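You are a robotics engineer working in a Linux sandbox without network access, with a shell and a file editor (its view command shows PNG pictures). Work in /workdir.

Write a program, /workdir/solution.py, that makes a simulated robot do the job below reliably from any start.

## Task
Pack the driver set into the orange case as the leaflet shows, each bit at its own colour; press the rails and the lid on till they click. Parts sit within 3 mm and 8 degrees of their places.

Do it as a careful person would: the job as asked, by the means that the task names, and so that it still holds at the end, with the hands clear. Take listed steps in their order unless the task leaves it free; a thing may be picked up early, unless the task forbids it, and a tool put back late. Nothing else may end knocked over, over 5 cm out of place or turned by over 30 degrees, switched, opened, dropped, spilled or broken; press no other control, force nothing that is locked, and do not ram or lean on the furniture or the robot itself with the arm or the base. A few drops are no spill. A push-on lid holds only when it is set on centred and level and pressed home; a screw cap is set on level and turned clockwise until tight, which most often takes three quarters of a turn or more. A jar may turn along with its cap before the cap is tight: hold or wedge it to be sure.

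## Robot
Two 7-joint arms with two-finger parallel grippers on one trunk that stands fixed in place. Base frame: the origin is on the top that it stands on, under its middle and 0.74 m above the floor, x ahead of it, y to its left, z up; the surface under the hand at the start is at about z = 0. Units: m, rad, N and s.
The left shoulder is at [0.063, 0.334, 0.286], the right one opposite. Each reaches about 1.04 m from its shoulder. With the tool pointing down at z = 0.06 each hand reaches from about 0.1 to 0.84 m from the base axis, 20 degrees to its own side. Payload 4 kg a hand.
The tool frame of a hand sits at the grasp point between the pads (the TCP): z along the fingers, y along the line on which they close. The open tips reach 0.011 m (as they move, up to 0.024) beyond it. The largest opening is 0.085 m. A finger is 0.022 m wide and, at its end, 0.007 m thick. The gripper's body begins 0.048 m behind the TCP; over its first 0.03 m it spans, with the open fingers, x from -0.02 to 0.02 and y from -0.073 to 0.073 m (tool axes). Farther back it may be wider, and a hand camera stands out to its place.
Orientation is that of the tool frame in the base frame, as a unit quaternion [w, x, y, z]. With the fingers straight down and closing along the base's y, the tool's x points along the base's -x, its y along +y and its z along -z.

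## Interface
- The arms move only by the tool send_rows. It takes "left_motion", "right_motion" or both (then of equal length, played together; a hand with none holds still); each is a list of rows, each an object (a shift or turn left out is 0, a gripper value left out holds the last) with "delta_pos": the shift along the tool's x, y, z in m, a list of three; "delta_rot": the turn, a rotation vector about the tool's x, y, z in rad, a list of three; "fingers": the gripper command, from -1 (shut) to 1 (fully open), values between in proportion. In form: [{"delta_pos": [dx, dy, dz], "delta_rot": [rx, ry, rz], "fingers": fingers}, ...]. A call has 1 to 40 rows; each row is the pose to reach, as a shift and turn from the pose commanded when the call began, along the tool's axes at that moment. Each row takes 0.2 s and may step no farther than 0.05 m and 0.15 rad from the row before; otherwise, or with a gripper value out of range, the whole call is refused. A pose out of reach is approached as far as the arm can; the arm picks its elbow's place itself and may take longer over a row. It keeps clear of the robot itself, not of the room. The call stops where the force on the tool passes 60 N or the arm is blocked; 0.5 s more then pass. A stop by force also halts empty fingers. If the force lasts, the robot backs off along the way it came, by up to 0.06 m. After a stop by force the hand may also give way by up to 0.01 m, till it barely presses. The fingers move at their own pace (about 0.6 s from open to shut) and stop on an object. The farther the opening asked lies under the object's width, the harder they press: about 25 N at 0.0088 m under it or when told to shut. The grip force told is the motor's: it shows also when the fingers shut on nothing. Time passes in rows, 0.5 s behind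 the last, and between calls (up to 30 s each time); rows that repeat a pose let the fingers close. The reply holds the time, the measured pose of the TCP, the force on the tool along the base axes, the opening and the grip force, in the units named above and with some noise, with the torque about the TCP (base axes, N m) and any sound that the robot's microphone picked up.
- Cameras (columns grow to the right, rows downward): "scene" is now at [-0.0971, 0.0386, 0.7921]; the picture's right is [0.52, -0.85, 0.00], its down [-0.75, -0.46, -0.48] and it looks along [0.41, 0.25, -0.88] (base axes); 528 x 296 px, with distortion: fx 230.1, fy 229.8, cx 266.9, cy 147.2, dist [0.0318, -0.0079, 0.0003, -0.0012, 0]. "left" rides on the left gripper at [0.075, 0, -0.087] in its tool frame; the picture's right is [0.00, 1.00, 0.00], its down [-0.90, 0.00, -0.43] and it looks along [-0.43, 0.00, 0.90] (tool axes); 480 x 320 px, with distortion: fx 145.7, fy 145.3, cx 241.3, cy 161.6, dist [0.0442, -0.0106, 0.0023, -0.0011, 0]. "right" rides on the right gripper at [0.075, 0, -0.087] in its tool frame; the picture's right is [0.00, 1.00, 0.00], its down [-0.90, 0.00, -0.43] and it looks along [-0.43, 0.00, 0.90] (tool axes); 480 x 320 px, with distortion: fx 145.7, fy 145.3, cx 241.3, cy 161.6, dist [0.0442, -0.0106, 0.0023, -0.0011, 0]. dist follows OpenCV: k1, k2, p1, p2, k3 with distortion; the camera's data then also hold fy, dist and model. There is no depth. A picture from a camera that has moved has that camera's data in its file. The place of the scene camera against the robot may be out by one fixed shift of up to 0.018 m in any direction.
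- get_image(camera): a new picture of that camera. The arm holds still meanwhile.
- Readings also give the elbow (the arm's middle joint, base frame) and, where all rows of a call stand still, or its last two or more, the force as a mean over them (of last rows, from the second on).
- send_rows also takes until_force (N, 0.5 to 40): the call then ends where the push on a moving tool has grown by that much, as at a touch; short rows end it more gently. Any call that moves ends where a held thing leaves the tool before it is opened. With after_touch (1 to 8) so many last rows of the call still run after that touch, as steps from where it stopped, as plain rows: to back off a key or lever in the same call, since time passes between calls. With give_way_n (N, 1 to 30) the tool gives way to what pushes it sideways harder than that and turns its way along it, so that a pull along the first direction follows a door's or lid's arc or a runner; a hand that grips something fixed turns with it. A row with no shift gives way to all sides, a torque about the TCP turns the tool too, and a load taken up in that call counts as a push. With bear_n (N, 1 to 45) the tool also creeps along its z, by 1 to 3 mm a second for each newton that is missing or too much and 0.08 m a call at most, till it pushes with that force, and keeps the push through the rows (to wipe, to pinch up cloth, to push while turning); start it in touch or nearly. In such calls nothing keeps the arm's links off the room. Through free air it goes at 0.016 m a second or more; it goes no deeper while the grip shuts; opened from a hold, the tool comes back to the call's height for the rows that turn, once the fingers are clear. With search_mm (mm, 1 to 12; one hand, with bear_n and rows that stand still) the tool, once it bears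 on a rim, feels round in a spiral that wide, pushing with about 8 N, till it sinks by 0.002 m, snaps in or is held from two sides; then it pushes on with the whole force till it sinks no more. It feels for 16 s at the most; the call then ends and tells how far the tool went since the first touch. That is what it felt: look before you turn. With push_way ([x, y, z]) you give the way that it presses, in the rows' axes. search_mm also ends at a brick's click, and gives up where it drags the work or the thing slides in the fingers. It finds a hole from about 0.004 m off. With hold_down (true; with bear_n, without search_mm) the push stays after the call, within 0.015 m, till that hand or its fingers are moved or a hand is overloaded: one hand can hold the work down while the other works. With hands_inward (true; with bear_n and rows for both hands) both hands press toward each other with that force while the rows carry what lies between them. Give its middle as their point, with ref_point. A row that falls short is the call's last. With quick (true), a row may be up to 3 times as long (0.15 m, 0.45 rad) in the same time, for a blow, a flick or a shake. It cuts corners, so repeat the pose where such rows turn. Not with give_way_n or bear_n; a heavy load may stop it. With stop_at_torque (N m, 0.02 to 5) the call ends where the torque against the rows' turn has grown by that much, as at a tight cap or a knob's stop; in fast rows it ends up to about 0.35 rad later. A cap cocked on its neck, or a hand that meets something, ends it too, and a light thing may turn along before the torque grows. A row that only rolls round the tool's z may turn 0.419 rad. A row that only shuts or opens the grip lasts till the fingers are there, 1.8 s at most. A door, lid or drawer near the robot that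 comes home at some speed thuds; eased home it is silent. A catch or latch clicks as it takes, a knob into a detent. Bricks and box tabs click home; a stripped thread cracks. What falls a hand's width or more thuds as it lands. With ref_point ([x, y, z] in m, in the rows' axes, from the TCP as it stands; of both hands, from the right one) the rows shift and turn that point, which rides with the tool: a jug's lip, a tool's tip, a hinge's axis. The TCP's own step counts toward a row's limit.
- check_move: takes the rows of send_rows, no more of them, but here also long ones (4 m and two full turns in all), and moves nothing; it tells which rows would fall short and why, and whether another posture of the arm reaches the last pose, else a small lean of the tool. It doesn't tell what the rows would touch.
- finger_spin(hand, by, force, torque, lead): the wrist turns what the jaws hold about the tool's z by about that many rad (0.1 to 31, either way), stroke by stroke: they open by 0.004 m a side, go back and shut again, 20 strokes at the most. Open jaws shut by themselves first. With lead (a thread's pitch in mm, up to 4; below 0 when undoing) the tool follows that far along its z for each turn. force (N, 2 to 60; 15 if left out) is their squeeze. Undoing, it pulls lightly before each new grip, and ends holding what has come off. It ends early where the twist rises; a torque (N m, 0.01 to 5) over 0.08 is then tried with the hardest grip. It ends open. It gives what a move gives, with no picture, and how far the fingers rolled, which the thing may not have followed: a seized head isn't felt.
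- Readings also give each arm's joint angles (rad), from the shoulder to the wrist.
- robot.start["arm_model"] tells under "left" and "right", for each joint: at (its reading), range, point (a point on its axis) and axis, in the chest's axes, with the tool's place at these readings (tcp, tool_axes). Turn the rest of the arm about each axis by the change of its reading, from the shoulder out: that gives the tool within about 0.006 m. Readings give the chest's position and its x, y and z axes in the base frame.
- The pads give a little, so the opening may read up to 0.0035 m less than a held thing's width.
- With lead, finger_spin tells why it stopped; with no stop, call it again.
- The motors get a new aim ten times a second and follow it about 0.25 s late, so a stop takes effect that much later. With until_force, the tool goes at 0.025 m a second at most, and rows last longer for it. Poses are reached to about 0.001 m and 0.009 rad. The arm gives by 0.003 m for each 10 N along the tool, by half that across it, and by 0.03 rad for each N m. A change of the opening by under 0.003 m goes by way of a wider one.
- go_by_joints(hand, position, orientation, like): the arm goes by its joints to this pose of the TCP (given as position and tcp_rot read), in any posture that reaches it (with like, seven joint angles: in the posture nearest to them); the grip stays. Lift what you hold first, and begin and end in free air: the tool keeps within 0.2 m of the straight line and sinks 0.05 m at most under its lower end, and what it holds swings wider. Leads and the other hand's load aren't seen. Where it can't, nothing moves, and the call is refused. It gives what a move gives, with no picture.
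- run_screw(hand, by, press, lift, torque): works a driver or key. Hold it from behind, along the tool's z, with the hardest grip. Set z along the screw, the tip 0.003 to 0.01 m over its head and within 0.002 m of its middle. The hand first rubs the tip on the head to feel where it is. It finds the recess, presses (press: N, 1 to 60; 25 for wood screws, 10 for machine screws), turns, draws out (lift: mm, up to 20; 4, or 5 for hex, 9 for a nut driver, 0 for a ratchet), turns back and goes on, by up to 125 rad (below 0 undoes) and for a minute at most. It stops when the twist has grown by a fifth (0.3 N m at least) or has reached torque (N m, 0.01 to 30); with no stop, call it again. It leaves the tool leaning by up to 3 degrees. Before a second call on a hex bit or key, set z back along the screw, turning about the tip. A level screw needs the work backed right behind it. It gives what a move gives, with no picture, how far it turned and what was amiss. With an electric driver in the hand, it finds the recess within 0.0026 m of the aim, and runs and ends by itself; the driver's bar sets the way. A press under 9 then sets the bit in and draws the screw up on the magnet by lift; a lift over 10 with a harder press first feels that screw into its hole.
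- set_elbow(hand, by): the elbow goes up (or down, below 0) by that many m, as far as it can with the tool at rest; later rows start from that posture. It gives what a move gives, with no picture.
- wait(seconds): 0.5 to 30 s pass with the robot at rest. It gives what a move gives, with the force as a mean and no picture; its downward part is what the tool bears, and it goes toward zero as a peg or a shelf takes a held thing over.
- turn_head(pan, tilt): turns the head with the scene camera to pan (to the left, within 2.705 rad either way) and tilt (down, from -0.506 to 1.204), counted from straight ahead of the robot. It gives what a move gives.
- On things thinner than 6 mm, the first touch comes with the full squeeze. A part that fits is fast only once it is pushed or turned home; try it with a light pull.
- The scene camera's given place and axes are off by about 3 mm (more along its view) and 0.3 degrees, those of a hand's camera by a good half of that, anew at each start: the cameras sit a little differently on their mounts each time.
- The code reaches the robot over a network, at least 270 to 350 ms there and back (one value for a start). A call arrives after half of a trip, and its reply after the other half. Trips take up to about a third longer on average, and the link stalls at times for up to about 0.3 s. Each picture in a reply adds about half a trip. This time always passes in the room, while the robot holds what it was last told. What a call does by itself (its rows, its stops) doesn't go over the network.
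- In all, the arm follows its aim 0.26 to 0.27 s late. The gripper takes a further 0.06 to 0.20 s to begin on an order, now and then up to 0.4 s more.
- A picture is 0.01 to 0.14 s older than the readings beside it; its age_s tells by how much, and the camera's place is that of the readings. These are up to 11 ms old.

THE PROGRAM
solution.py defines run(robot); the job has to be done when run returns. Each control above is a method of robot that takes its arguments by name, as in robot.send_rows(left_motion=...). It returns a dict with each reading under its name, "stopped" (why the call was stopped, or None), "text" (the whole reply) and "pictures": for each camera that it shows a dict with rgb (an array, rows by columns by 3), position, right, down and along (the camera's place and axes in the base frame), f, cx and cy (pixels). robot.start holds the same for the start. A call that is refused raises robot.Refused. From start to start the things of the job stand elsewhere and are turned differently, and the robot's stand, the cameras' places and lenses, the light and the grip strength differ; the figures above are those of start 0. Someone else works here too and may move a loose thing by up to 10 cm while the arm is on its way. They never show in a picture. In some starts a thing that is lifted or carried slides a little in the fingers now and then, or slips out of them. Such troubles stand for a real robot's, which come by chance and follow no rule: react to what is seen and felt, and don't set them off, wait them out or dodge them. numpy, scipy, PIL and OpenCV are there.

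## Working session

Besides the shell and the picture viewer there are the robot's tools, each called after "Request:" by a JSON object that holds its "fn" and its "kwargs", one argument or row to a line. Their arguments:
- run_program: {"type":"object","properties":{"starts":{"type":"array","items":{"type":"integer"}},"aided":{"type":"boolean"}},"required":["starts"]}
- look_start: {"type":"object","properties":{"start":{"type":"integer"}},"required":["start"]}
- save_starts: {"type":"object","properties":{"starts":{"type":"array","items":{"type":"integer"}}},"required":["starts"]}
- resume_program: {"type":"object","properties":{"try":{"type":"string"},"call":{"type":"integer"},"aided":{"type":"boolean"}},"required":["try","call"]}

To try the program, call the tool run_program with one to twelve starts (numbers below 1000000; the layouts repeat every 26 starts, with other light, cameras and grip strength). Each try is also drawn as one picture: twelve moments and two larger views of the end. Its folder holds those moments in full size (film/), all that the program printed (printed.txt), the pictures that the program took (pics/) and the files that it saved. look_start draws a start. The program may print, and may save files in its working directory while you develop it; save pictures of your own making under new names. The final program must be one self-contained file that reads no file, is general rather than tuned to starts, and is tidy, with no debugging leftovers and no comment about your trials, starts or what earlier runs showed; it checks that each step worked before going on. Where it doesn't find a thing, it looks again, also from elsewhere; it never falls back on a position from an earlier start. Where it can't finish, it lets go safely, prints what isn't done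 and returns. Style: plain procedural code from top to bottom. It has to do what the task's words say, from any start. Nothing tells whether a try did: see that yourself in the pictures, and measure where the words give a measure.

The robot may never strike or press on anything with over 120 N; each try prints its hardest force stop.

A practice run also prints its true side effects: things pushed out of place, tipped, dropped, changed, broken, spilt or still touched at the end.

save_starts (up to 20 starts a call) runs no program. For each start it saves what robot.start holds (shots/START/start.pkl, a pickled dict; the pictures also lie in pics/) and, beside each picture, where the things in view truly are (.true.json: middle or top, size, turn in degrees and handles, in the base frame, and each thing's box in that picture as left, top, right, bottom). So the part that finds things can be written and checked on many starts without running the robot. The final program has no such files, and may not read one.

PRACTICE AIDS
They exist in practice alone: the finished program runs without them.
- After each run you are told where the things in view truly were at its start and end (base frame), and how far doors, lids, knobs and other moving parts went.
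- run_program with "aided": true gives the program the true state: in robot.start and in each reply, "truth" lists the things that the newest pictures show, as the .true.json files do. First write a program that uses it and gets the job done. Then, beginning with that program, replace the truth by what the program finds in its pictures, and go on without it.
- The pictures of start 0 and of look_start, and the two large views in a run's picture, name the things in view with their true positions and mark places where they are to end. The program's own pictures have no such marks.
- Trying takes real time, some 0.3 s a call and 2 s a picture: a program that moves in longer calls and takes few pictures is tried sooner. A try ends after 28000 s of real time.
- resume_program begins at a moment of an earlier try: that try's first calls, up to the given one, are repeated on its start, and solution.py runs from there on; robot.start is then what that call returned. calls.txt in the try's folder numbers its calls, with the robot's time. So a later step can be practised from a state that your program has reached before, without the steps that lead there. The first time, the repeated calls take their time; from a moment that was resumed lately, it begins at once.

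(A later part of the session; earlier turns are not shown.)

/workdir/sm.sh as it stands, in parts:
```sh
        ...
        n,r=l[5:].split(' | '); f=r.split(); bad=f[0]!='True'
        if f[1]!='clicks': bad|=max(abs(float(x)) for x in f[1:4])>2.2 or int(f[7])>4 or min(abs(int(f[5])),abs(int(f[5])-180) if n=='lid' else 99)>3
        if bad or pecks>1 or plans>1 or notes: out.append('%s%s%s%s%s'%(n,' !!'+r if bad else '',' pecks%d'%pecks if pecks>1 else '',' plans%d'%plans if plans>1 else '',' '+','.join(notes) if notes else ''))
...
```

Request:
{"fn": "run_program", "kwargs": {
  "starts": [1],
  "aided": true
}}

```text
start 1: the program ran to its end; ended at 967 s after 408 calls; force stops 0; side effects: none; picture: runs/014_start1/film.png
truly, at the start (base frame, m): orange driver case middle [0.33, 0.184, 0.01], turned -95.0 degrees; red collar bit middle [0.454, -0.181, 0.033], turned -99.0 degrees; orange collar bit middle [0.465, -0.104, 0.033], turned -99.0 degrees; yellow collar bit middle [0.446, -0.232, 0.033], turned -99.0 degrees; green collar bit middle [0.473, -0.052, 0.033], turned -99.0 degrees; blue collar bit middle [0.461, -0.129, 0.033], turned -99.0 degrees; purple collar bit middle [0.45, -0.207, 0.033], turned -99.0 degrees; white collar bit middle [0.469, -0.078, 0.033], turned -99.0 degrees; pink collar bit middle [0.458, -0.155, 0.033], turned -99.0 degrees; eight millimetre socket middle [0.524, -0.003, 0.014], turned -162.0 degrees; ten millimetre socket middle [0.388, -0.201, 0.014], turned 67.0 degrees; twelve millimetre socket middle [0.48, 0.152, 0.014], turned -29.0 degrees; fourteen millimetre socket middle [0.214, -0.225, 0.014], turned -71.0 degrees; seventeen millimetre socket middle [0.213, -0.11, 0.014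], turned 1.0 degrees; extension bar middle [0.259, -0.113, 0.027], turned -77.0 degrees; ratchet middle [0.189, 0.017, 0.012], turned 143.0 degrees
truly, at the end (base frame, m): orange driver case middle [0.33, 0.184, 0.01], turned -95.0 degrees; red collar bit middle [0.39, 0.256, 0.045], turned -95.0 degrees; orange collar bit middle [0.389, 0.236, 0.045], turned -96.0 degrees; yellow collar bit middle [0.387, 0.216, 0.045], turned -95.0 degrees; green collar bit middle [0.385, 0.195, 0.045], turned -96.0 degrees; blue collar bit middle [0.384, 0.176, 0.045], turned -95.0 degrees; purple collar bit middle [0.38, 0.143, 0.045], turned -95.0 degrees; white collar bit middle [0.379, 0.124, 0.045], turned -95.0 degrees; pink collar bit middle [0.378, 0.104, 0.045], turned -96.0 degrees; eight millimetre socket middle [0.352, 0.259, 0.024], turned -153.0 degrees; ten millimetre socket middle [0.35, 0.232, 0.024], turned 20.0 degrees; twelve millimetre socket middle [0.348, 0.205, 0.024], turned -16.0 degrees; fourteen millimetre socket middle [0.345, 0.175, 0.024], turned 0.0 degrees; seventeen millimetre socket middle [0.343, 0.142, 0.024], turned 64.0 degrees; extension bar middle [0.339, 0.11, 0.037], turned -22.0 degrees; ratchet middle [0.311, 0.186, 0.026], turned -95.0 degrees
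```

```bash
cd /workdir; ./sm.sh 014; grep -E "^(CAL|FINAL|EXPL)" runs/014_start1/printed.txt; grep "^M" runs/014_start1/printed.txt | grep -v "find_upright" | sed 's/| upright pic [0-9]*//; s/score//; s/locate>inspect/L/; s/insert>track_case | case/I/; s/track_case | case/A/; s/tilt 0//; s/^M//; s/shift/s/' | tr '\n' ';' | sed 's/; L/\nL/g; s/  */ /g'
```

```text
start1 off {} | socket 17 pecks3 | extension pecks3 plans2 | lid !!True -308.0 21.2 -10.0 yaw 175 tilt 0 clicks 3 t 959.4 call 407 | The set is packed and the lid is on. | real 979 cpu 71
CAL left True [-0.5037  0.0782 -2.596  -1.9072 -1.6671  2.3337]
CAL right True [ 2.036   1.8622 -2.0683  1.2313  1.0129 -0.2685]
EXPLORED True missing set() off {} clutter [[0.37, -0.62, 0.05, 0.09, 0.12], [0.34, -0.43, 0.04, 0.05, 0.09]]
FINAL {'long rail': '0.7 0.1 0.0 yaw 0 tilt 0', 'short rail': '-0.5 0.0 0.0 yaw 0 tilt 0', 'ratchet': '-0.3 -0.1 0.0 yaw 0 tilt 0', 'driver': '-1.5 0.6 0.0 yaw 0 tilt 0', 'socket 8': '-0.6 -0.6 0.0 yaw 0 tilt 0', 'socket 10': '0.4 -0.3 0.0 yaw 0 tilt 0', 'socket 12': '-0.5 0.1 0.0 yaw 0 tilt 0', 'socket 14': '-0.3 -0.3 0.0 yaw 0 tilt 0', 'socket 17': '-0.3 0.6 0.0 yaw 0 tilt 0', 'extension': '-1.1 -0.6 0.0 yaw 0 tilt 0', 'red': '-0.5 -0.5 0.0 yaw 0 tilt 0', 'orange': '-0.4 0.2 0.0 yaw 0 tilt 0', 'yellow': '-0.3 -0.0 0.0 yaw 0 tilt 0', 'green': '0.7 -0.2 0.0 yaw 0 tilt 0', 'blue': '-0.2 0.5 0.0 yaw 0 tilt 0', 'purple': '0.5 -0.6 0.0 yaw 0 tilt 0', 'white': '-0.5 0.0 0.0 yaw 0 tilt 0', 'pink': '-0.5 0.8 0.0 yaw 0 tilt 0', 'lid': '-308.0 21.2 -10.0 yaw 175 tilt 0'}
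 L | long rail 0.57 s 0.7 err 0.2 0.0 0.0 -0.2 ; pick | long rail 0.57 s 0.2 err 0.1 0.1 0.0 -0.2 ; I 0.69 s 0.3 err -0.4 0.3 -0.0 0.1 ; A 0.65 s 0.0 err -0.4 0.3 -0.0 0.2 
L | short rail 0.69 s 0.1 ; pick | short rail 0.63 s 0.5 ; I 0.63 s 0.3 err -0.2 0.0 -0.0 0.0 ; A 0.65 s 0.0 err -0.2 -0.0 -0.0 -0.0 
L | ratchet 0.76 s 0.5 err 0.1 -0.4 0.0 -0.0 ; pick | ratchet 0.72 s 0.7 err 0.7 -0.8 0.0 -0.0 ; I 0.64 s 0.0 err -0.1 -0.0 -0.0 0.2 ; A 0.65 s 0.1 err -0.2 -0.1 -0.0 0.2 
L | driver 0.54 s 0.2 err -0.2 -1.5 0.0 -1.2 ; pick | driver 0.54 s 1.0 err -0.3 -0.6 0.0 -1.4 ; I 0.61 s 0.2 err 0.0 -0.0 -0.0 -0.0 ; A 0.64 s 0.4 err 0.3 0.2 -0.0 -0.1 
L | socket 8 0.76 s 0.1 err 0.3 -0.6 0.0 0.0 ; pick | socket 8 0.64 s 0.7 err 0.3 0.1 0.0 0.0 ; I 0.61 s 0.6 err -0.2 0.2 -0.0 -0.0 ; A 0.61 s 0.1 err -0.1 0.3 -0.0 0.0 
L | socket 10 0.77 s 0.2 err -0.3 -0.4 0.0 -0.0 ; pick | socket 10 0.60 s 0.5 err -0.8 -0.2 0.0 -0.0 ; I 0.61 s 0.4 err -0.0 -0.1 -0.0 0.0 ; A 0.58 s 0.3 err -0.1 0.2 -0.0 0.0 
L | socket 12 0.61 s 0.5 err 0.2 0.0 0.0 0.0 ; pick | socket 12 0.74 s 0.1 err 0.3 0.2 0.0 0.0 ; I 0.63 s 0.1 err -0.2 0.1 -0.0 -0.0 ; A 0.58 s 0.2 err 0.0 0.2 -0.0 0.0 
L | socket 14 0.77 s 0.1 err 0.1 0.2 0.0 0.0 ; pick | socket 14 0.76 s 0.6 err 0.7 0.3 0.0 0.0 ; I 0.67 s 0.1 err -0.1 0.2 -0.0 -0.0 ; A 0.67 s 0.3 err 0.2 0.4 -0.0 -0.0 
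L | socket 17 0.71 s 0.4 err -0.4 0.7 0.0 -0.0 ; pick | socket 17 0.75 s 0.8 err 0.4 0.6 0.0 -0.0 ; I 0.67 s 0.4 err 0.3 0.8 -0.0 -0.2 ; A 0.68 s 0.1 err 0.3 1.0 -0.0 -0.1 
L | extension 0.72 s 0.4 err 0.3 -0.5 0.0 0.0 ; pick | extension 0.15 s 0.2 err 0.4 -0.3 0.0 0.0 
L | extension 0.66 s 0.2 err 0.2 -0.3 0.0 0.0 ; pick | extension 0.34 s 0.2 err 0.5 -0.3 0.0 0.0 ; I 0.66 s 0.3 err 0.5 1.2 -0.0 -0.2 ; A 0.67 s 0.2 err 0.3 1.2 -0.0 -0.1 
L | red 0.64 s 1.6 err -0.2 -0.1 0.0 -0.0 ; pick | red 0.61 s 1.2 err 0.2 1.0 0.0 -0.0 ; I 0.51 s 1.3 err -0.4 0.1 -0.0 -0.1 ; A 0.49 s 0.2 err -0.4 0.3 -0.0 -0.0 
L | orange 0.65 s 2.1 err -0.4 -0.1 0.0 0.0 ; pick | orange 0.59 s 1.0 err 0.1 0.7 0.0 0.0 ; I 0.52 s 0.3 err -0.1 0.3 -0.0 0.0 ; A 0.55 s 0.2 err -0.2 0.2 -0.0 -0.0 
L | yellow 0.44 s 1.4 err -0.3 -0.1 0.0 0.0 ; pick | yellow 0.40 s 2.1 err 1.2 1.5 0.0 0.0 ; I 0.55 s 0.3 err 0.0 0.3 -0.0 -0.0 ; A 0.55 s 0.2 err -0.2 0.4 -0.0 -0.1 
L | green 0.53 s 1.9 err 0.0 0.5 0.0 0.0 ; pick | green 0.39 s 2.1 err 0.8 2.4 0.0 0.0 ; I 0.58 s 0.1 err -0.1 0.4 -0.0 -0.0 ; A 0.55 s 0.1 err -0.2 0.4 -0.0 -0.0 
L | blue 0.48 s 1.9 err 0.8 1.0 0.0 0.0 ; pick | blue 0.43 s 2.8 err 1.2 3.7 0.0 0.0 ; I 0.58 s 0.1 err -0.2 0.4 -0.0 0.1 ; A 0.53 s 0.2 err -0.2 0.6 -0.0 -0.0 
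L | purple 0.34 s 1.8 err 0.3 0.6 0.0 0.0 ; pick | purple 0.39 s 2.5 err 0.9 3.0 0.0 0.0 ; I 0.60 s 0.3 err 0.1 0.7 -0.0 -0.0 ; A 0.59 s 0.1 err 0.1 0.8 -0.0 -0.1 
L | white 0.57 s 1.6 err 0.0 0.7 0.0 -0.0 ; pick | white 0.58 s 1.2 err 0.4 1.9 0.0 -0.0 ; I 0.60 s 0.2 err 0.2 0.9 -0.0 -0.2 ; A 0.54 s 0.3 err 0.1 0.7 -0.0 -0.2 
L | pink 0.42 s 1.9 err 0.3 0.7 0.0 0.0 ; pick | pink 0.51 s 1.7 err 0.9 2.2 0.0 0.0 ; I 0.55 s 0.7 err 0.7 1.0 -0.0 -0.2 ; A 0.52 s 0.8 err -0.1 1.0 -0.0 0.2 ; inspect | case 0.57 s 0.7 err 0.1 0.4 -0.0 -0.1 
L | lid 0.55 s 0.6 ; pick | lid 0.42 s 0.3 err 0.1 0.6 0.0 0.2 ; I 0.52 s 0.4 err -0.3 0.2 -0.0 -0.1 ; A 0.41 s 0.9 err -1.0 -0.3 -0.0 -0.3 ;
```

View /workdir/runs/014_start1/film.png

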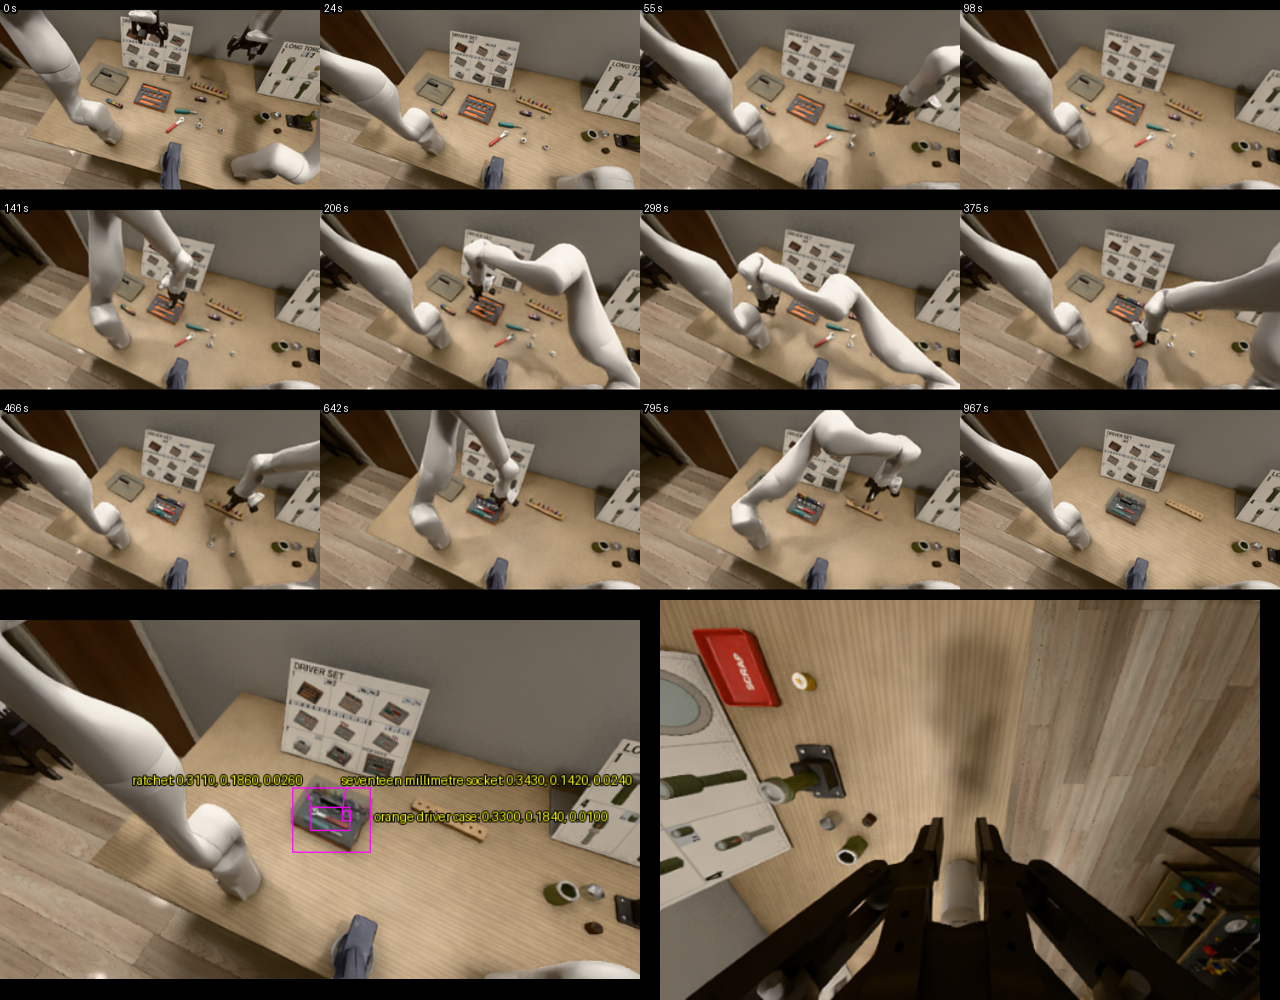

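Request:
{"fn": "run_program", "kwargs": {
  "starts": [0,2,3,8,9,10,14,15,16,17,19,28],
  "aided": true
}}

```text
start 0: the program ran to its end; ended at 1124 s after 505 calls; force stops 0; side effects: none; picture: runs/015_start0/film.png
truly, at the start (base frame, m): orange driver case middle [0.382, 0.263, 0.01], turned 84.0 degrees; red collar bit middle [0.449, -0.074, 0.033], turned -84.0 degrees; orange collar bit middle [0.44, 0.003, 0.033], turned -84.0 degrees; yellow collar bit middle [0.455, -0.126, 0.033], turned -84.0 degrees; green collar bit middle [0.435, 0.055, 0.033], turned -84.0 degrees; blue collar bit middle [0.443, -0.023, 0.033], turned -84.0 degrees; purple collar bit middle [0.452, -0.1, 0.033], turned -84.0 degrees; white collar bit middle [0.438, 0.029, 0.033], turned -84.0 degrees; pink collar bit middle [0.446, -0.049, 0.033], turned -84.0 degrees; eight millimetre socket middle [0.256, 0.101, 0.014], turned 38.0 degrees; ten millimetre socket middle [0.263, 0.153, 0.014], turned -159.0 degrees; twelve millimetre socket middle [0.649, -0.03, 0.014], turned -174.0 degrees; fourteen millimetre socket middle [0.249, -0.194, 0.014], turned -104.0 degrees; seventeen millimetre socket middle [0.293, -0.102, 0.014], turned -145.0 degrees; extension bar middle [0.357, -0.028, 0.027], turned -70.0 degrees; ratchet middle [0.133, 0.009, 0.012], turned -56.0 degrees
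truly, at the end (base frame, m): orange driver case middle [0.382, 0.263, 0.01], turned 84.0 degrees; red collar bit middle [0.321, 0.192, 0.045], turned -95.0 degrees; orange collar bit middle [0.323, 0.212, 0.045], turned -95.0 degrees; yellow collar bit middle [0.325, 0.232, 0.045], turned -95.0 degrees; green collar bit middle [0.327, 0.252, 0.045], turned -95.0 degrees; blue collar bit middle [0.329, 0.272, 0.045], turned -96.0 degrees; purple collar bit middle [0.332, 0.304, 0.045], turned -95.0 degrees; white collar bit middle [0.334, 0.324, 0.045], turned -81.0 degrees; pink collar bit middle [0.335, 0.344, 0.045], turned -80.0 degrees; eight millimetre socket middle [0.358, 0.189, 0.024], turned 75.0 degrees; ten millimetre socket middle [0.361, 0.215, 0.024], turned -145.0 degrees; twelve millimetre socket middle [0.364, 0.243, 0.024], turned -152.0 degrees; fourteen millimetre socket middle [0.366, 0.273, 0.024], turned -68.0 degrees; seventeen millimetre socket middle [0.37, 0.306, 0.024], turned -78.0 degrees; extension bar middle [0.357, -0.028, 0.027], turned -70.0 degrees; ratchet middle [0.401, 0.261, 0.026], turned 85.0 degrees

start 2: the program ran to its end; ended at 1067 s after 454 calls; force stops 0; side effects: none; picture: runs/015_start2/film.png
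truly, at the start (base frame, m): orange driver case middle [0.386, 0.196, 0.01], turned -73.0 degrees; red collar bit middle [0.455, -0.162, 0.033], turned -94.0 degrees; orange collar bit middle [0.461, -0.084, 0.033], turned -94.0 degrees; yellow collar bit middle [0.452, -0.214, 0.033], turned -94.0 degrees; green collar bit middle [0.464, -0.032, 0.033], turned -94.0 degrees; blue collar bit middle [0.459, -0.11, 0.033], turned -94.0 degrees; purple collar bit middle [0.454, -0.188, 0.033], turned -94.0 degrees; white collar bit middle [0.462, -0.058, 0.033], turned -94.0 degrees; pink collar bit middle [0.457, -0.136, 0.033], turned -94.0 degrees; ten millimetre socket middle [0.29, -0.168, 0.014], turned -161.0 degrees; twelve millimetre socket middle [0.29, 0.021, 0.014], turned 173.0 degrees; fourteen millimetre socket middle [0.332, 0.011, 0.014], turned 163.0 degrees; seventeen millimetre socket middle [0.389, -0.023, 0.014], turned -71.0 degrees; ratchet middle [0.204, 0.094, 0.012], turned -174.0 degrees; teal bit driver middle [0.35, -0.091, 0.011], turned 23.0 degrees; long bit rail middle [0.18, 0.337, 0.011], turned 140.0 degrees
truly, at the end (base frame, m): orange driver case middle [0.386, 0.196, 0.01], turned -73.0 degrees; red collar bit middle [0.416, 0.285, 0.045], turned -73.0 degrees; orange collar bit middle [0.421, 0.266, 0.045], turned -72.0 degrees; yellow collar bit middle [0.427, 0.246, 0.045], turned -74.0 degrees; green collar bit middle [0.433, 0.228, 0.045], turned -74.0 degrees; blue collar bit middle [0.438, 0.208, 0.045], turned -74.0 degrees; purple collar bit middle [0.448, 0.178, 0.045], turned -104.0 degrees; white collar bit middle [0.453, 0.158, 0.045], turned -104.0 degrees; pink collar bit middle [0.46, 0.139, 0.045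], turned -104.0 degrees; eight millimetre socket middle [0.379, 0.273, 0.024], turned -166.0 degrees; ten millimetre socket middle [0.387, 0.248, 0.024], turned 164.0 degrees; twelve millimetre socket middle [0.395, 0.222, 0.024], turned 133.0 degrees; fourteen millimetre socket middle [0.403, 0.194, 0.024], turned 140.0 degrees; seventeen millimetre socket middle [0.413, 0.161, 0.024], turned -86.0 degrees; extension bar middle [0.422, 0.13, 0.037], turned -62.0 degrees; ratchet middle [0.368, 0.191, 0.026], turned -73.0 degrees

start 3: the program ran to its end; ended at 1225 s after 536 calls; force stops 0; side effects: none; picture: runs/015_start3/film.png
truly, at the start (base frame, m): orange driver case middle [0.405, 0.172, 0.01], turned -97.0 degrees; red collar bit middle [0.414, -0.181, 0.033], turned -83.0 degrees; orange collar bit middle [0.404, -0.103, 0.033], turned -83.0 degrees; yellow collar bit middle [0.42, -0.232, 0.033], turned -83.0 degrees; green collar bit middle [0.398, -0.051, 0.033], turned -83.0 degrees; blue collar bit middle [0.408, -0.129, 0.033], turned -83.0 degrees; purple collar bit middle [0.417, -0.206, 0.033], turned -83.0 degrees; white collar bit middle [0.401, -0.077, 0.033], turned -83.0 degrees; pink collar bit middle [0.411, -0.155, 0.033], turned -83.0 degrees; eight millimetre socket middle [0.271, 0.163, 0.014], turned -100.0 degrees; ten millimetre socket middle [0.089, -0.143, 0.014], turned 131.0 degrees; twelve millimetre socket middle [0.262, 0.108, 0.014], turned -150.0 degrees; fourteen millimetre socket middle [0.499, -0.235, 0.014], turned -55.0 degrees; seventeen millimetre socket middle [0.251, 0.334, 0.014], turned -96.0 degrees; extension bar middle [0.331, -0.144, 0.027], turned -55.0 degrees; ratchet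 middle [0.1, 0.023, 0.012], turned -61.0 degrees
truly, at the end (base frame, m): orange driver case middle [0.405, 0.172, 0.01], turned -97.0 degrees; red collar bit middle [0.467, 0.24, 0.045], turned -98.0 degrees; orange collar bit middle [0.465, 0.221, 0.045], turned -97.0 degrees; yellow collar bit middle [0.462, 0.201, 0.045], turned -98.0 degrees; green collar bit middle [0.46, 0.181, 0.045], turned -98.0 degrees; blue collar bit middle [0.458, 0.162, 0.045], turned -98.0 degrees; purple collar bit middle [0.454, 0.129, 0.045], turned -53.0 degrees; white collar bit middle [0.452, 0.109, 0.045], turned -52.0 degrees; pink collar bit middle [0.449, 0.09, 0.045], turned -53.0 degrees; eight millimetre socket middle [0.429, 0.245, 0.024], turned -106.0 degrees; ten millimetre socket middle [0.088, -0.144, 0.014], turned 130.0 degrees; twelve millimetre socket middle [0.423, 0.191, 0.024], turned -59.0 degrees; fourteen millimetre socket middle [0.42, 0.161, 0.024], turned 28.0 degrees; seventeen millimetre socket middle [0.416, 0.129, 0.024], turned -120.0 degrees; extension bar middle [0.412, 0.097, 0.037], turned -63.0 degrees; ratchet middle [0.387, 0.174, 0.026], turned -97.0 degrees

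start 8: the program ran to its end; ended at 1273 s after 552 calls; force stops 0; side effects: none; picture: runs/015_start8/film.png
truly, at the start (base frame, m): orange driver case middle [0.384, 0.167, 0.01], turned -90.0 degrees; red collar bit middle [0.399, -0.196, 0.033], turned -99.0 degrees; orange collar bit middle [0.411, -0.119, 0.033], turned -99.0 degrees; yellow collar bit middle [0.391, -0.248, 0.033], turned -99.0 degrees; green collar bit middle [0.42, -0.068, 0.033], turned -99.0 degrees; blue collar bit middle [0.407, -0.145, 0.033], turned -99.0 degrees; purple collar bit middle [0.395, -0.222, 0.033], turned -99.0 degrees; white collar bit middle [0.416, -0.094, 0.033], turned -99.0 degrees; pink collar bit middle [0.403, -0.171, 0.033], turned -99.0 degrees; eight millimetre socket middle [0.163, -0.156, 0.014], turned -27.0 degrees; ten millimetre socket middle [0.321, -0.01, 0.014], turned -86.0 degrees; twelve millimetre socket middle [0.476, -0.056, 0.014], turned 146.0 degrees; fourteen millimetre socket middle [0.141, 0.038, 0.014], turned -174.0 degrees; seventeen millimetre socket middle [0.39, 0.014, 0.014], turned -54.0 degrees; extension bar middle [0.161, -0.122, 0.027], turned -103.0 degrees; ratchet middle [0.181, 0.279, 0.012], turned 44.0 degrees
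truly, at the end (base frame, m): orange driver case middle [0.384, 0.167, 0.01], turned -90.0 degrees; red collar bit middle [0.438, 0.242, 0.045], turned -91.0 degrees; orange collar bit middle [0.438, 0.223, 0.045], turned -92.0 degrees; yellow collar bit middle [0.438, 0.203, 0.045], turned -91.0 degrees; green collar bit middle [0.437, 0.182, 0.045], turned -91.0 degrees; blue collar bit middle [0.438, 0.163, 0.045], turned -91.0 degrees; purple collar bit middle [0.438, 0.13, 0.045], turned -91.0 degrees; white collar bit middle [0.438, 0.111, 0.045], turned -91.0 degrees; pink collar bit middle [0.437, 0.091, 0.045], turned -91.0 degrees; eight millimetre socket middle [0.401, 0.243, 0.024], turned -27.0 degrees; ten millimetre socket middle [0.4, 0.217, 0.024], turned -53.0 degrees; twelve millimetre socket middle [0.4, 0.189, 0.024], turned -167.0 degrees; fourteen millimetre socket middle [0.4, 0.159, 0.024], turned -143.0 degrees; seventeen millimetre socket middle [0.4, 0.126, 0.024], turned -50.0 degrees; extension bar middle [0.4, 0.093, 0.037], turned -133.0 degrees; ratchet middle [0.365, 0.167, 0.026], turned -90.0 degrees

start 9: the program ran to its end; ended at 1322 s after 586 calls; force stops 0; side effects: none; picture: runs/015_start9/film.png
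truly, at the start (base frame, m): orange driver case middle [0.388, 0.369, 0.01], turned -91.0 degrees; red collar bit middle [0.365, 0.019, 0.033], turned -93.0 degrees; orange collar bit middle [0.37, 0.097, 0.033], turned -93.0 degrees; yellow collar bit middle [0.362, -0.033, 0.033], turned -93.0 degrees; green collar bit middle [0.373, 0.149, 0.033], turned -93.0 degrees; blue collar bit middle [0.368, 0.071, 0.033], turned -93.0 degrees; purple collar bit middle [0.364, -0.007, 0.033], turned -93.0 degrees; white collar bit middle [0.372, 0.123, 0.033], turned -93.0 degrees; pink collar bit middle [0.367, 0.045, 0.033], turned -93.0 degrees; eight millimetre socket middle [0.352, 0.201, 0.014], turned -17.0 degrees; ten millimetre socket middle [0.493, -0.12, 0.014], turned 137.0 degrees; twelve millimetre socket middle [0.257, 0.065, 0.014], turned -127.0 degrees; fourteen millimetre socket middle [0.452, -0.019, 0.014], turned 24.0 degrees; seventeen millimetre socket middle [0.15, 0.321, 0.014], turned -138.0 degrees; extension bar middle [0.293, 0.017, 0.027], turned -80.0 degrees; ratchet middle [0.071, 0.242, 0.012], turned -4.0 degrees
truly, at the end (base frame, m): orange driver case middle [0.388, 0.369, 0.01], turned -91.0 degrees; red collar bit middle [0.443, 0.444, 0.045], turned -92.0 degrees; orange collar bit middle [0.443, 0.424, 0.045], turned -92.0 degrees; yellow collar bit middle [0.442, 0.404, 0.045], turned -92.0 degrees; green collar bit middle [0.442, 0.384, 0.045], turned -92.0 degrees; blue collar bit middle [0.442, 0.364, 0.045], turned -92.0 degrees; purple collar bit middle [0.441, 0.332, 0.045], turned -61.0 degrees; white collar bit middle [0.441, 0.311, 0.045], turned -46.0 degrees; pink collar bit middle [0.44, 0.292, 0.045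], turned -61.0 degrees; eight millimetre socket middle [0.405, 0.444, 0.024], turned -3.0 degrees; ten millimetre socket middle [0.405, 0.419, 0.024], turned 171.0 degrees; twelve millimetre socket middle [0.404, 0.39, 0.024], turned -50.0 degrees; fourteen millimetre socket middle [0.404, 0.361, 0.024], turned 52.0 degrees; seventeen millimetre socket middle [0.403, 0.328, 0.024], turned 180.0 degrees; extension bar middle [0.402, 0.295, 0.037], turned -125.0 degrees; ratchet middle [0.366, 0.364, 0.032], turned -89.0 degrees

start 10: the program ran to its end; ended at 1171 s after 539 calls; force stops 0; side effects: none; picture: runs/015_start10/film.png
truly, at the start (base frame, m): orange driver case middle [0.308, 0.21, 0.01], turned 162.0 degrees; red collar bit middle [0.469, -0.033, 0.033], turned -92.0 degrees; orange collar bit middle [0.472, 0.045, 0.033], turned -92.0 degrees; yellow collar bit middle [0.466, -0.084, 0.033], turned -92.0 degrees; green collar bit middle [0.474, 0.097, 0.033], turned -92.0 degrees; blue collar bit middle [0.471, 0.019, 0.033], turned -92.0 degrees; purple collar bit middle [0.468, -0.059, 0.033], turned -92.0 degrees; white collar bit middle [0.473, 0.071, 0.033], turned -92.0 degrees; pink collar bit middle [0.47, -0.007, 0.033], turned -92.0 degrees; eight millimetre socket middle [0.379, 0.079, 0.014], turned -105.0 degrees; ten millimetre socket middle [0.358, 0.004, 0.014], turned 111.0 degrees; twelve millimetre socket middle [0.381, -0.052, 0.014], turned -19.0 degrees; fourteen millimetre socket middle [0.414, 0.044, 0.014], turned 97.0 degrees; seventeen millimetre socket middle [0.552, -0.052, 0.014], turned -177.0 degrees; extension bar middle [0.211, -0.027, 0.027], turned -110.0 degrees; ratchet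 middle [0.396, -0.189, 0.012], turned -172.0 degrees
truly, at the end (base frame, m): orange driver case middle [0.307, 0.21, 0.01], turned 162.0 degrees; orange collar bit middle [0.343, 0.142, 0.045], turned -18.0 degrees; yellow collar bit middle [0.325, 0.148, 0.045], turned -18.0 degrees; green collar bit middle [0.306, 0.154, 0.045], turned -18.0 degrees; blue collar bit middle [0.286, 0.161, 0.045], turned -18.0 degrees; purple collar bit middle [0.256, 0.171, 0.045], turned -18.0 degrees; white collar bit middle [0.237, 0.176, 0.045], turned -77.0 degrees; pink collar bit middle [0.219, 0.183, 0.045], turned 10.0 degrees; eight millimetre socket middle [0.374, 0.171, 0.024], turned -65.0 degrees; ten millimetre socket middle [0.35, 0.179, 0.024], turned 126.0 degrees; twelve millimetre socket middle [0.324, 0.188, 0.024], turned -12.0 degrees; fourteen millimetre socket middle [0.295, 0.198, 0.024], turned 108.0 degrees; seventeen millimetre socket middle [0.264, 0.208, 0.024], turned -94.0 degrees; extension bar middle [0.232, 0.219, 0.037], turned -158.0 degrees; ratchet middle [0.314, 0.229, 0.026], turned 161.0 degrees; teal bit driver middle [0.326, 0.258, 0.025], turned 162.0 degrees

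start 14: the program ran to its end; ended at 1078 s after 453 calls; force stops 0; side effects: none; picture: runs/015_start14/film.png
truly, at the start (base frame, m): orange driver case middle [0.361, 0.236, 0.01], turned -89.0 degrees; red collar bit middle [0.448, -0.048, 0.033], turned -87.0 degrees; orange collar bit middle [0.443, 0.03, 0.033], turned -87.0 degrees; yellow collar bit middle [0.451, -0.1, 0.033], turned -87.0 degrees; green collar bit middle [0.44, 0.082, 0.033], turned -87.0 degrees; blue collar bit middle [0.445, 0.004, 0.033], turned -87.0 degrees; purple collar bit middle [0.45, -0.074, 0.033], turned -87.0 degrees; white collar bit middle [0.442, 0.056, 0.033], turned -87.0 degrees; pink collar bit middle [0.446, -0.022, 0.033], turned -87.0 degrees; eight millimetre socket middle [0.358, -0.011, 0.014], turned 23.0 degrees; ten millimetre socket middle [0.603, -0.115, 0.014], turned -26.0 degrees; twelve millimetre socket middle [0.492, 0.379, 0.014], turned -144.0 degrees; fourteen millimetre socket middle [0.301, 0.089, 0.014], turned -54.0 degrees; seventeen millimetre socket middle [0.657, -0.008, 0.014], turned 26.0 degrees; extension bar middle [0.261, -0.026, 0.027], turned -51.0 degrees; ratchet middle [0.322, -0.158, 0.012], turned -124.0 degrees
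truly, at the end (base frame, m): orange driver case middle [0.362, 0.236, 0.01], turned -89.0 degrees; red collar bit middle [0.414, 0.313, 0.045], turned -88.0 degrees; orange collar bit middle [0.414, 0.293, 0.045], turned -88.0 degrees; yellow collar bit middle [0.414, 0.274, 0.045], turned -88.0 degrees; green collar bit middle [0.415, 0.254, 0.045], turned -88.0 degrees; blue collar bit middle [0.415, 0.233, 0.045], turned -88.0 degrees; purple collar bit middle [0.416, 0.201, 0.045], turned -43.0 degrees; white collar bit middle [0.417, 0.181, 0.045], turned -58.0 degrees; pink collar bit middle [0.417, 0.161, 0.045], turned -57.0 degrees; eight millimetre socket middle [0.375, 0.312, 0.024], turned 30.0 degrees; ten millimetre socket middle [0.377, 0.286, 0.024], turned -29.0 degrees; twelve millimetre socket middle [0.377, 0.259, 0.024], turned -162.0 degrees; fourteen millimetre socket middle [0.377, 0.228, 0.024], turned -5.0 degrees; seventeen millimetre socket middle [0.378, 0.196, 0.024], turned 68.0 degrees; extension bar middle [0.379, 0.162, 0.037], turned -19.0 degrees; ratchet middle [0.343, 0.236, 0.026], turned -88.0 degrees

start 15: the program ran to its end; ended at 1035 s after 427 calls; force stops 0; side effects: none; picture: runs/015_start15/film.png
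truly, at the start (base frame, m): orange driver case middle [0.319, 0.232, 0.01], turned -82.0 degrees; red collar bit middle [0.388, -0.109, 0.033], turned -87.0 degrees; orange collar bit middle [0.384, -0.031, 0.033], turned -87.0 degrees; yellow collar bit middle [0.391, -0.161, 0.033], turned -87.0 degrees; green collar bit middle [0.382, 0.021, 0.033], turned -87.0 degrees; blue collar bit middle [0.386, -0.057, 0.033], turned -87.0 degrees; purple collar bit middle [0.39, -0.135, 0.033], turned -87.0 degrees; white collar bit middle [0.383, -0.005, 0.033], turned -87.0 degrees; pink collar bit middle [0.387, -0.083, 0.033], turned -87.0 degrees; eight millimetre socket middle [0.23, -0.087, 0.014], turned 13.0 degrees; ten millimetre socket middle [0.183, -0.017, 0.014], turned -38.0 degrees; twelve millimetre socket middle [0.554, -0.113, 0.014], turned -31.0 degrees; fourteen millimetre socket middle [0.371, -0.237, 0.014], turned -79.0 degrees; seventeen millimetre socket middle [0.1, 0.186, 0.014], turned 88.0 degrees; ratchet middle [0.324, -0.03, 0.012], turned -89.0 degrees; teal bit driver middle [0.241, 0.033, 0.011], turned -82.0 degrees
truly, at the end (base frame, m): orange driver case middle [0.319, 0.232, 0.01], turned -81.0 degrees; red collar bit middle [0.361, 0.316, 0.045], turned -82.0 degrees; orange collar bit middle [0.364, 0.296, 0.045], turned -82.0 degrees; yellow collar bit middle [0.367, 0.276, 0.045], turned -82.0 degrees; green collar bit middle [0.37, 0.257, 0.045], turned -81.0 degrees; blue collar bit middle [0.373, 0.237, 0.045], turned -81.0 degrees; purple collar bit middle [0.378, 0.205, 0.045], turned -35.0 degrees; white collar bit middle [0.38, 0.185, 0.045], turned -52.0 degrees; pink collar bit middle [0.384, 0.166, 0.045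], turned -52.0 degrees; eight millimetre socket middle [0.323, 0.309, 0.024], turned -7.0 degrees; ten millimetre socket middle [0.328, 0.284, 0.024], turned -98.0 degrees; twelve millimetre socket middle [0.332, 0.256, 0.024], turned -27.0 degrees; fourteen millimetre socket middle [0.336, 0.226, 0.024], turned -73.0 degrees; seventeen millimetre socket middle [0.341, 0.194, 0.024], turned 5.0 degrees; extension bar middle [0.345, 0.162, 0.037], turned -122.0 degrees; ratchet middle [0.3, 0.23, 0.026], turned -82.0 degrees

start 16: the program ran to its end; ended at 1334 s after 540 calls; force stops 0; side effects: none; picture: runs/015_start16/film.png
truly, at the start (base frame, m): orange driver case middle [0.359, 0.262, 0.01], turned -100.0 degrees; red collar bit middle [0.455, -0.032, 0.033], turned -98.0 degrees; orange collar bit middle [0.466, 0.045, 0.033], turned -98.0 degrees; yellow collar bit middle [0.447, -0.084, 0.033], turned -98.0 degrees; green collar bit middle [0.474, 0.096, 0.033], turned -98.0 degrees; blue collar bit middle [0.462, 0.019, 0.033], turned -98.0 degrees; purple collar bit middle [0.451, -0.058, 0.033], turned -98.0 degrees; white collar bit middle [0.47, 0.07, 0.033], turned -98.0 degrees; pink collar bit middle [0.459, -0.007, 0.033], turned -98.0 degrees; eight millimetre socket middle [0.302, 0.069, 0.014], turned -14.0 degrees; ten millimetre socket middle [0.41, -0.156, 0.014], turned 24.0 degrees; twelve millimetre socket middle [0.186, -0.005, 0.014], turned -18.0 degrees; fourteen millimetre socket middle [0.213, 0.145, 0.014], turned 177.0 degrees; seventeen millimetre socket middle [0.213, 0.203, 0.014], turned -24.0 degrees; extension bar middle [0.355, 0.001, 0.027], turned -96.0 degrees; ratchet middle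 [0.162, 0.393, 0.012], turned -175.0 degrees
truly, at the end (base frame, m): orange driver case middle [0.359, 0.262, 0.01], turned -100.0 degrees; red collar bit middle [0.425, 0.327, 0.045], turned -100.0 degrees; orange collar bit middle [0.422, 0.308, 0.045], turned -100.0 degrees; yellow collar bit middle [0.418, 0.288, 0.045], turned -100.0 degrees; green collar bit middle [0.414, 0.268, 0.045], turned -101.0 degrees; blue collar bit middle [0.411, 0.249, 0.045], turned -100.0 degrees; purple collar bit middle [0.405, 0.217, 0.045], turned -55.0 degrees; white collar bit middle [0.402, 0.197, 0.045], turned -85.0 degrees; pink collar bit middle [0.398, 0.178, 0.045], turned -55.0 degrees; eight millimetre socket middle [0.388, 0.334, 0.024], turned 59.0 degrees; ten millimetre socket middle [0.384, 0.308, 0.024], turned 60.0 degrees; twelve millimetre socket middle [0.379, 0.281, 0.024], turned 45.0 degrees; fourteen millimetre socket middle [0.332, 0.126, 0.01], turned 97.0 degrees; seventeen millimetre socket middle [0.367, 0.218, 0.024], turned -79.0 degrees; extension bar middle [0.361, 0.185, 0.037], turned -106.0 degrees; ratchet middle [0.34, 0.265, 0.026], turned -100.0 degrees

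start 17: the program ran to its end; ended at 1883 s after 917 calls; force stops 0; side effects: none; picture: runs/015_start17/film.png
truly, at the start (base frame, m): orange driver case middle [0.348, 0.142, 0.01], turned -85.0 degrees; red collar bit middle [0.451, -0.15, 0.033], turned -87.0 degrees; orange collar bit middle [0.447, -0.073, 0.033], turned -87.0 degrees; yellow collar bit middle [0.453, -0.202, 0.033], turned -87.0 degrees; green collar bit middle [0.445, -0.021, 0.033], turned -87.0 degrees; blue collar bit middle [0.448, -0.098, 0.033], turned -87.0 degrees; purple collar bit middle [0.452, -0.176, 0.033], turned -87.0 degrees; white collar bit middle [0.446, -0.047, 0.033], turned -87.0 degrees; pink collar bit middle [0.449, -0.124, 0.033], turned -87.0 degrees; eight millimetre socket middle [0.611, -0.225, 0.014], turned 27.0 degrees; ten millimetre socket middle [0.238, 0.055, 0.014], turned 74.0 degrees; twelve millimetre socket middle [0.295, -0.301, 0.014], turned 64.0 degrees; fourteen millimetre socket middle [0.135, -0.079, 0.014], turned 108.0 degrees; seventeen millimetre socket middle [0.494, 0.052, 0.014], turned 110.0 degrees; extension bar middle [0.236, -0.12, 0.027], turned -70.0 degrees; ratchet middle [0.166, 0.177, 0.012], turned 107.0 degrees
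truly, at the end (base frame, m): orange driver case middle [0.348, 0.142, 0.01], turned -85.0 degrees; fourteen millimetre socket middle [0.364, 0.136, 0.024], turned 26.0 degrees; seventeen millimetre socket middle [0.367, 0.103, 0.024], turned 133.0 degrees; extension bar middle [0.37, 0.07, 0.037], turned -34.0 degrees; ratchet middle [0.328, 0.14, 0.026], turned -85.0 degrees; teal bit driver middle [0.298, 0.098, 0.031], turned -56.0 degrees; long bit rail middle [0.398, 0.183, 0.021], turned -85.0 degrees; short bit rail middle [0.407, 0.092, 0.021], turned -84.0 degrees; clear case lid middle [0.381, 0.459, 0.046], turned -60.0 degrees; long torch body middle [0.37, -0.634, 0.066], turned -90.0 degrees; burnt lamp module middle [0.29, -0.514, 0.012], turned -90.0 degrees

start 19: the program ran to its end; ended at 1104 s after 480 calls; force stops 0; side effects: none; picture: runs/015_start19/film.png
truly, at the start (base frame, m): orange driver case middle [0.365, 0.15, 0.01], turned -90.0 degrees; red collar bit middle [0.459, -0.169, 0.033], turned -82.0 degrees; orange collar bit middle [0.448, -0.092, 0.033], turned -82.0 degrees; yellow collar bit middle [0.467, -0.221, 0.033], turned -82.0 degrees; green collar bit middle [0.441, -0.04, 0.033], turned -82.0 degrees; blue collar bit middle [0.452, -0.118, 0.033], turned -82.0 degrees; purple collar bit middle [0.463, -0.195, 0.033], turned -82.0 degrees; white collar bit middle [0.445, -0.066, 0.033], turned -82.0 degrees; pink collar bit middle [0.456, -0.143, 0.033], turned -82.0 degrees; eight millimetre socket middle [0.405, 0.023, 0.014], turned -52.0 degrees; ten millimetre socket middle [0.568, -0.211, 0.014], turned -130.0 degrees; twelve millimetre socket middle [0.486, 0.217, 0.014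], turned 52.0 degrees; fourteen millimetre socket middle [0.26, 0.048, 0.014], turned -17.0 degrees; seventeen millimetre socket middle [0.17, 0.185, 0.014], turned 171.0 degrees; extension bar middle [0.392, -0.188, 0.027], turned -113.0 degrees; ratchet middle [0.295, -0.073, 0.012], turned -88.0 degrees
truly, at the end (base frame, m): orange driver case middle [0.365, 0.15, 0.01], turned -90.0 degrees; red collar bit middle [0.419, 0.226, 0.045], turned -91.0 degrees; orange collar bit middle [0.419, 0.206, 0.045], turned -91.0 degrees; yellow collar bit middle [0.419, 0.186, 0.045], turned -91.0 degrees; green collar bit middle [0.418, 0.166, 0.045], turned -91.0 degrees; blue collar bit middle [0.419, 0.146, 0.045], turned -91.0 degrees; purple collar bit middle [0.419, 0.114, 0.045], turned -91.0 degrees; white collar bit middle [0.419, 0.094, 0.045], turned -76.0 degrees; pink collar bit middle [0.419, 0.074, 0.045], turned -76.0 degrees; eight millimetre socket middle [0.381, 0.225, 0.024], turned -57.0 degrees; ten millimetre socket middle [0.381, 0.199, 0.024], turned -49.0 degrees; twelve millimetre socket middle [0.38, 0.172, 0.024], turned 61.0 degrees; fourteen millimetre socket middle [0.381, 0.142, 0.024], turned -105.0 degrees; seventeen millimetre socket middle [0.38, 0.109, 0.024], turned 135.0 degrees; extension bar middle [0.381, 0.077, 0.037], turned -113.0 degrees; ratchet middle [0.346, 0.15, 0.026], turned -90.0 degrees

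start 28: the program ran to its end; ended at 1300 s after 578 calls; force stops 0; side effects: none; picture: runs/015_start28/film.png
truly, at the start (base frame, m): orange driver case middle [0.386, 0.196, 0.01], turned -73.0 degrees; red collar bit middle [0.455, -0.162, 0.033], turned -94.0 degrees; orange collar bit middle [0.461, -0.084, 0.033], turned -94.0 degrees; yellow collar bit middle [0.452, -0.214, 0.033], turned -94.0 degrees; green collar bit middle [0.464, -0.032, 0.033], turned -94.0 degrees; blue collar bit middle [0.459, -0.11, 0.033], turned -94.0 degrees; purple collar bit middle [0.454, -0.188, 0.033], turned -94.0 degrees; white collar bit middle [0.462, -0.058, 0.033], turned -94.0 degrees; pink collar bit middle [0.457, -0.136, 0.033], turned -94.0 degrees; eight millimetre socket middle [0.142, -0.072, 0.014], turned -162.0 degrees; ten millimetre socket middle [0.29, -0.168, 0.014], turned -161.0 degrees; twelve millimetre socket middle [0.29, 0.021, 0.014], turned 173.0 degrees; fourteen millimetre socket middle [0.332, 0.011, 0.014], turned 163.0 degrees; seventeen millimetre socket middle [0.389, -0.023, 0.014], turned -71.0 degrees; extension bar middle [0.142, -0.03, 0.027], turned -113.0 degrees; ratchet middle [0.204, 0.094, 0.012], turned -174.0 degrees
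truly, at the end (base frame, m): orange driver case middle [0.386, 0.196, 0.01], turned -73.0 degrees; red collar bit middle [0.416, 0.285, 0.045], turned -73.0 degrees; orange collar bit middle [0.422, 0.265, 0.045], turned -73.0 degrees; yellow collar bit middle [0.427, 0.246, 0.045], turned -74.0 degrees; green collar bit middle [0.433, 0.227, 0.045], turned -73.0 degrees; blue collar bit middle [0.439, 0.208, 0.045], turned -73.0 degrees; purple collar bit middle [0.448, 0.177, 0.045], turned -73.0 degrees; white collar bit middle [0.454, 0.157, 0.045], turned -73.0 degrees; pink collar bit middle [0.46, 0.139, 0.045], turned -73.0 degrees; eight millimetre socket middle [0.38, 0.273, 0.024], turned -169.0 degrees; ten millimetre socket middle [0.387, 0.248, 0.024], turned 155.0 degrees; twelve millimetre socket middle [0.395, 0.222, 0.024], turned 130.0 degrees; fourteen millimetre socket middle [0.403, 0.193, 0.024], turned 150.0 degrees; seventeen millimetre socket middle [0.413, 0.161, 0.024], turned -82.0 degrees; extension bar middle [0.114, -0.05, 0.007], turned -66.0 degrees; ratchet middle [0.367, 0.19, 0.026], turned -73.0 degrees
```

```bash
cd /workdir; sed -i "s/if f\[1\]!='clicks': bad/if f[1]!='clicks' and not(n=='lid' and f[3]=='-10.0'): bad/" sm.sh; ./sm.sh 015 | sed 's/ yaw 0 tilt 0//g; s/clicks/c/g; s/ t [0-9.]* call/ #/g'
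```

```text
start0 off {} | long rail plans2 | short rail pecks8 | socket 8 pecks7 | socket 10 pecks3 | socket 17 pecks3 pop | extension !!False -366.0 -21.6 -10.0 c 1 # 339 plans8 | white pecks3 | Not done: extension. | real 1411 cpu 66
start10 off {} | long rail pecks6 | driver plans8 | socket 17 pop | extension plans6 | red !!False -152.7 127.0 -12.0 c 1 # 338 SLIP | yellow pecks3 | green pecks8 | blue pecks6 | pink pecks7 | Not done: red. | real 1510 cpu 77
start14 off {} | long rail pecks7 | driver plans2 | extension plans7 | The set is packed and the lid is on. | real 1381 cpu 65
start15 off {} | socket 17 pop | extension pecks7 | The set is packed and the lid is on. | real 1336 cpu 66
start16 solution.py:206: RuntimeWarning: invalid value encountered in cast | off {} | short rail plans2 | ratchet plans2 | socket 14 !!False 130.6 -19.0 -10.0 yaw 0 tilt 90 c 2 # 357 SLIP,refused | lid pecks3 | Not done: socket 14. | real 1624 cpu 80
start17 off {} | long rail pecks3 | driver !!False 44.2 6.1 1.0 yaw 29 tilt 60 c 2 # 212 SLIP | socket 8 pecks4 | socket 10 pecks5 | socket 12 plans2 | extension plans6 | lid !!False -312.9 60.5 -10.0 yaw 25 tilt 0 c 2 # 916 pecks90 plans8 | Not done: driver, lid. | real 2213 cpu 81
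start19 True missing {'extension'} off {} | short rail pecks8 | extension plans3 | The set is packed and the lid is on. | real 1416 cpu 68
start2 off {} | short rail plans2 | ratchet pecks6 | solution.py:206: RuntimeWarning: invalid value encountered in cast | extension pecks3 plans2 | purple pecks3 | lid plans2 SLIP | The set is packed and the lid is on. | real 1392 cpu 66
start28 off {} | short rail pecks3 plans2 SLIP | ratchet plans2 | socket 8 pecks5 | socket 14 plans2 SLIP | extension !!False 81.7 -348.0 -12.0 yaw 0 tilt 90 c 2 # 402 plans2 SLIP | red pecks3 | yellow pecks8 | lid pecks3 | Not done: extension. | real 1592 cpu 74
start3 off {} | long rail pecks3 plans2 | ratchet plans2 | socket 8 pecks3 | socket 10 !!False 402.3 -292.1 -10.0 c 2 # 275 pecks15 plans8 | socket 12 pecks3 | extension pecks7 plans2 | yellow pecks7 | Not done: socket 10. | real 1535 cpu 75
start8 off {} | long rail plans2 | short rail pecks8 | socket 8 pecks5 | socket 10 pecks3 | extension pecks3 plans7 | red pecks8 | yellow pecks8 | green pecks3 | lid pecks3 | The set is packed and the lid is on. | real 1512 cpu 65
start9 off {} | long rail pecks8 plans3 | ratchet !!True 4.3 0.1 6.0 c 2 # 244 pecks8 plans2 | driver pecks3 | socket 12 plans2 | extension pecks7 plans3 | red pecks3 | pink pecks8 | lid pecks3 | The set is packed and the lid is on. | real 1587 cpu 76
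```

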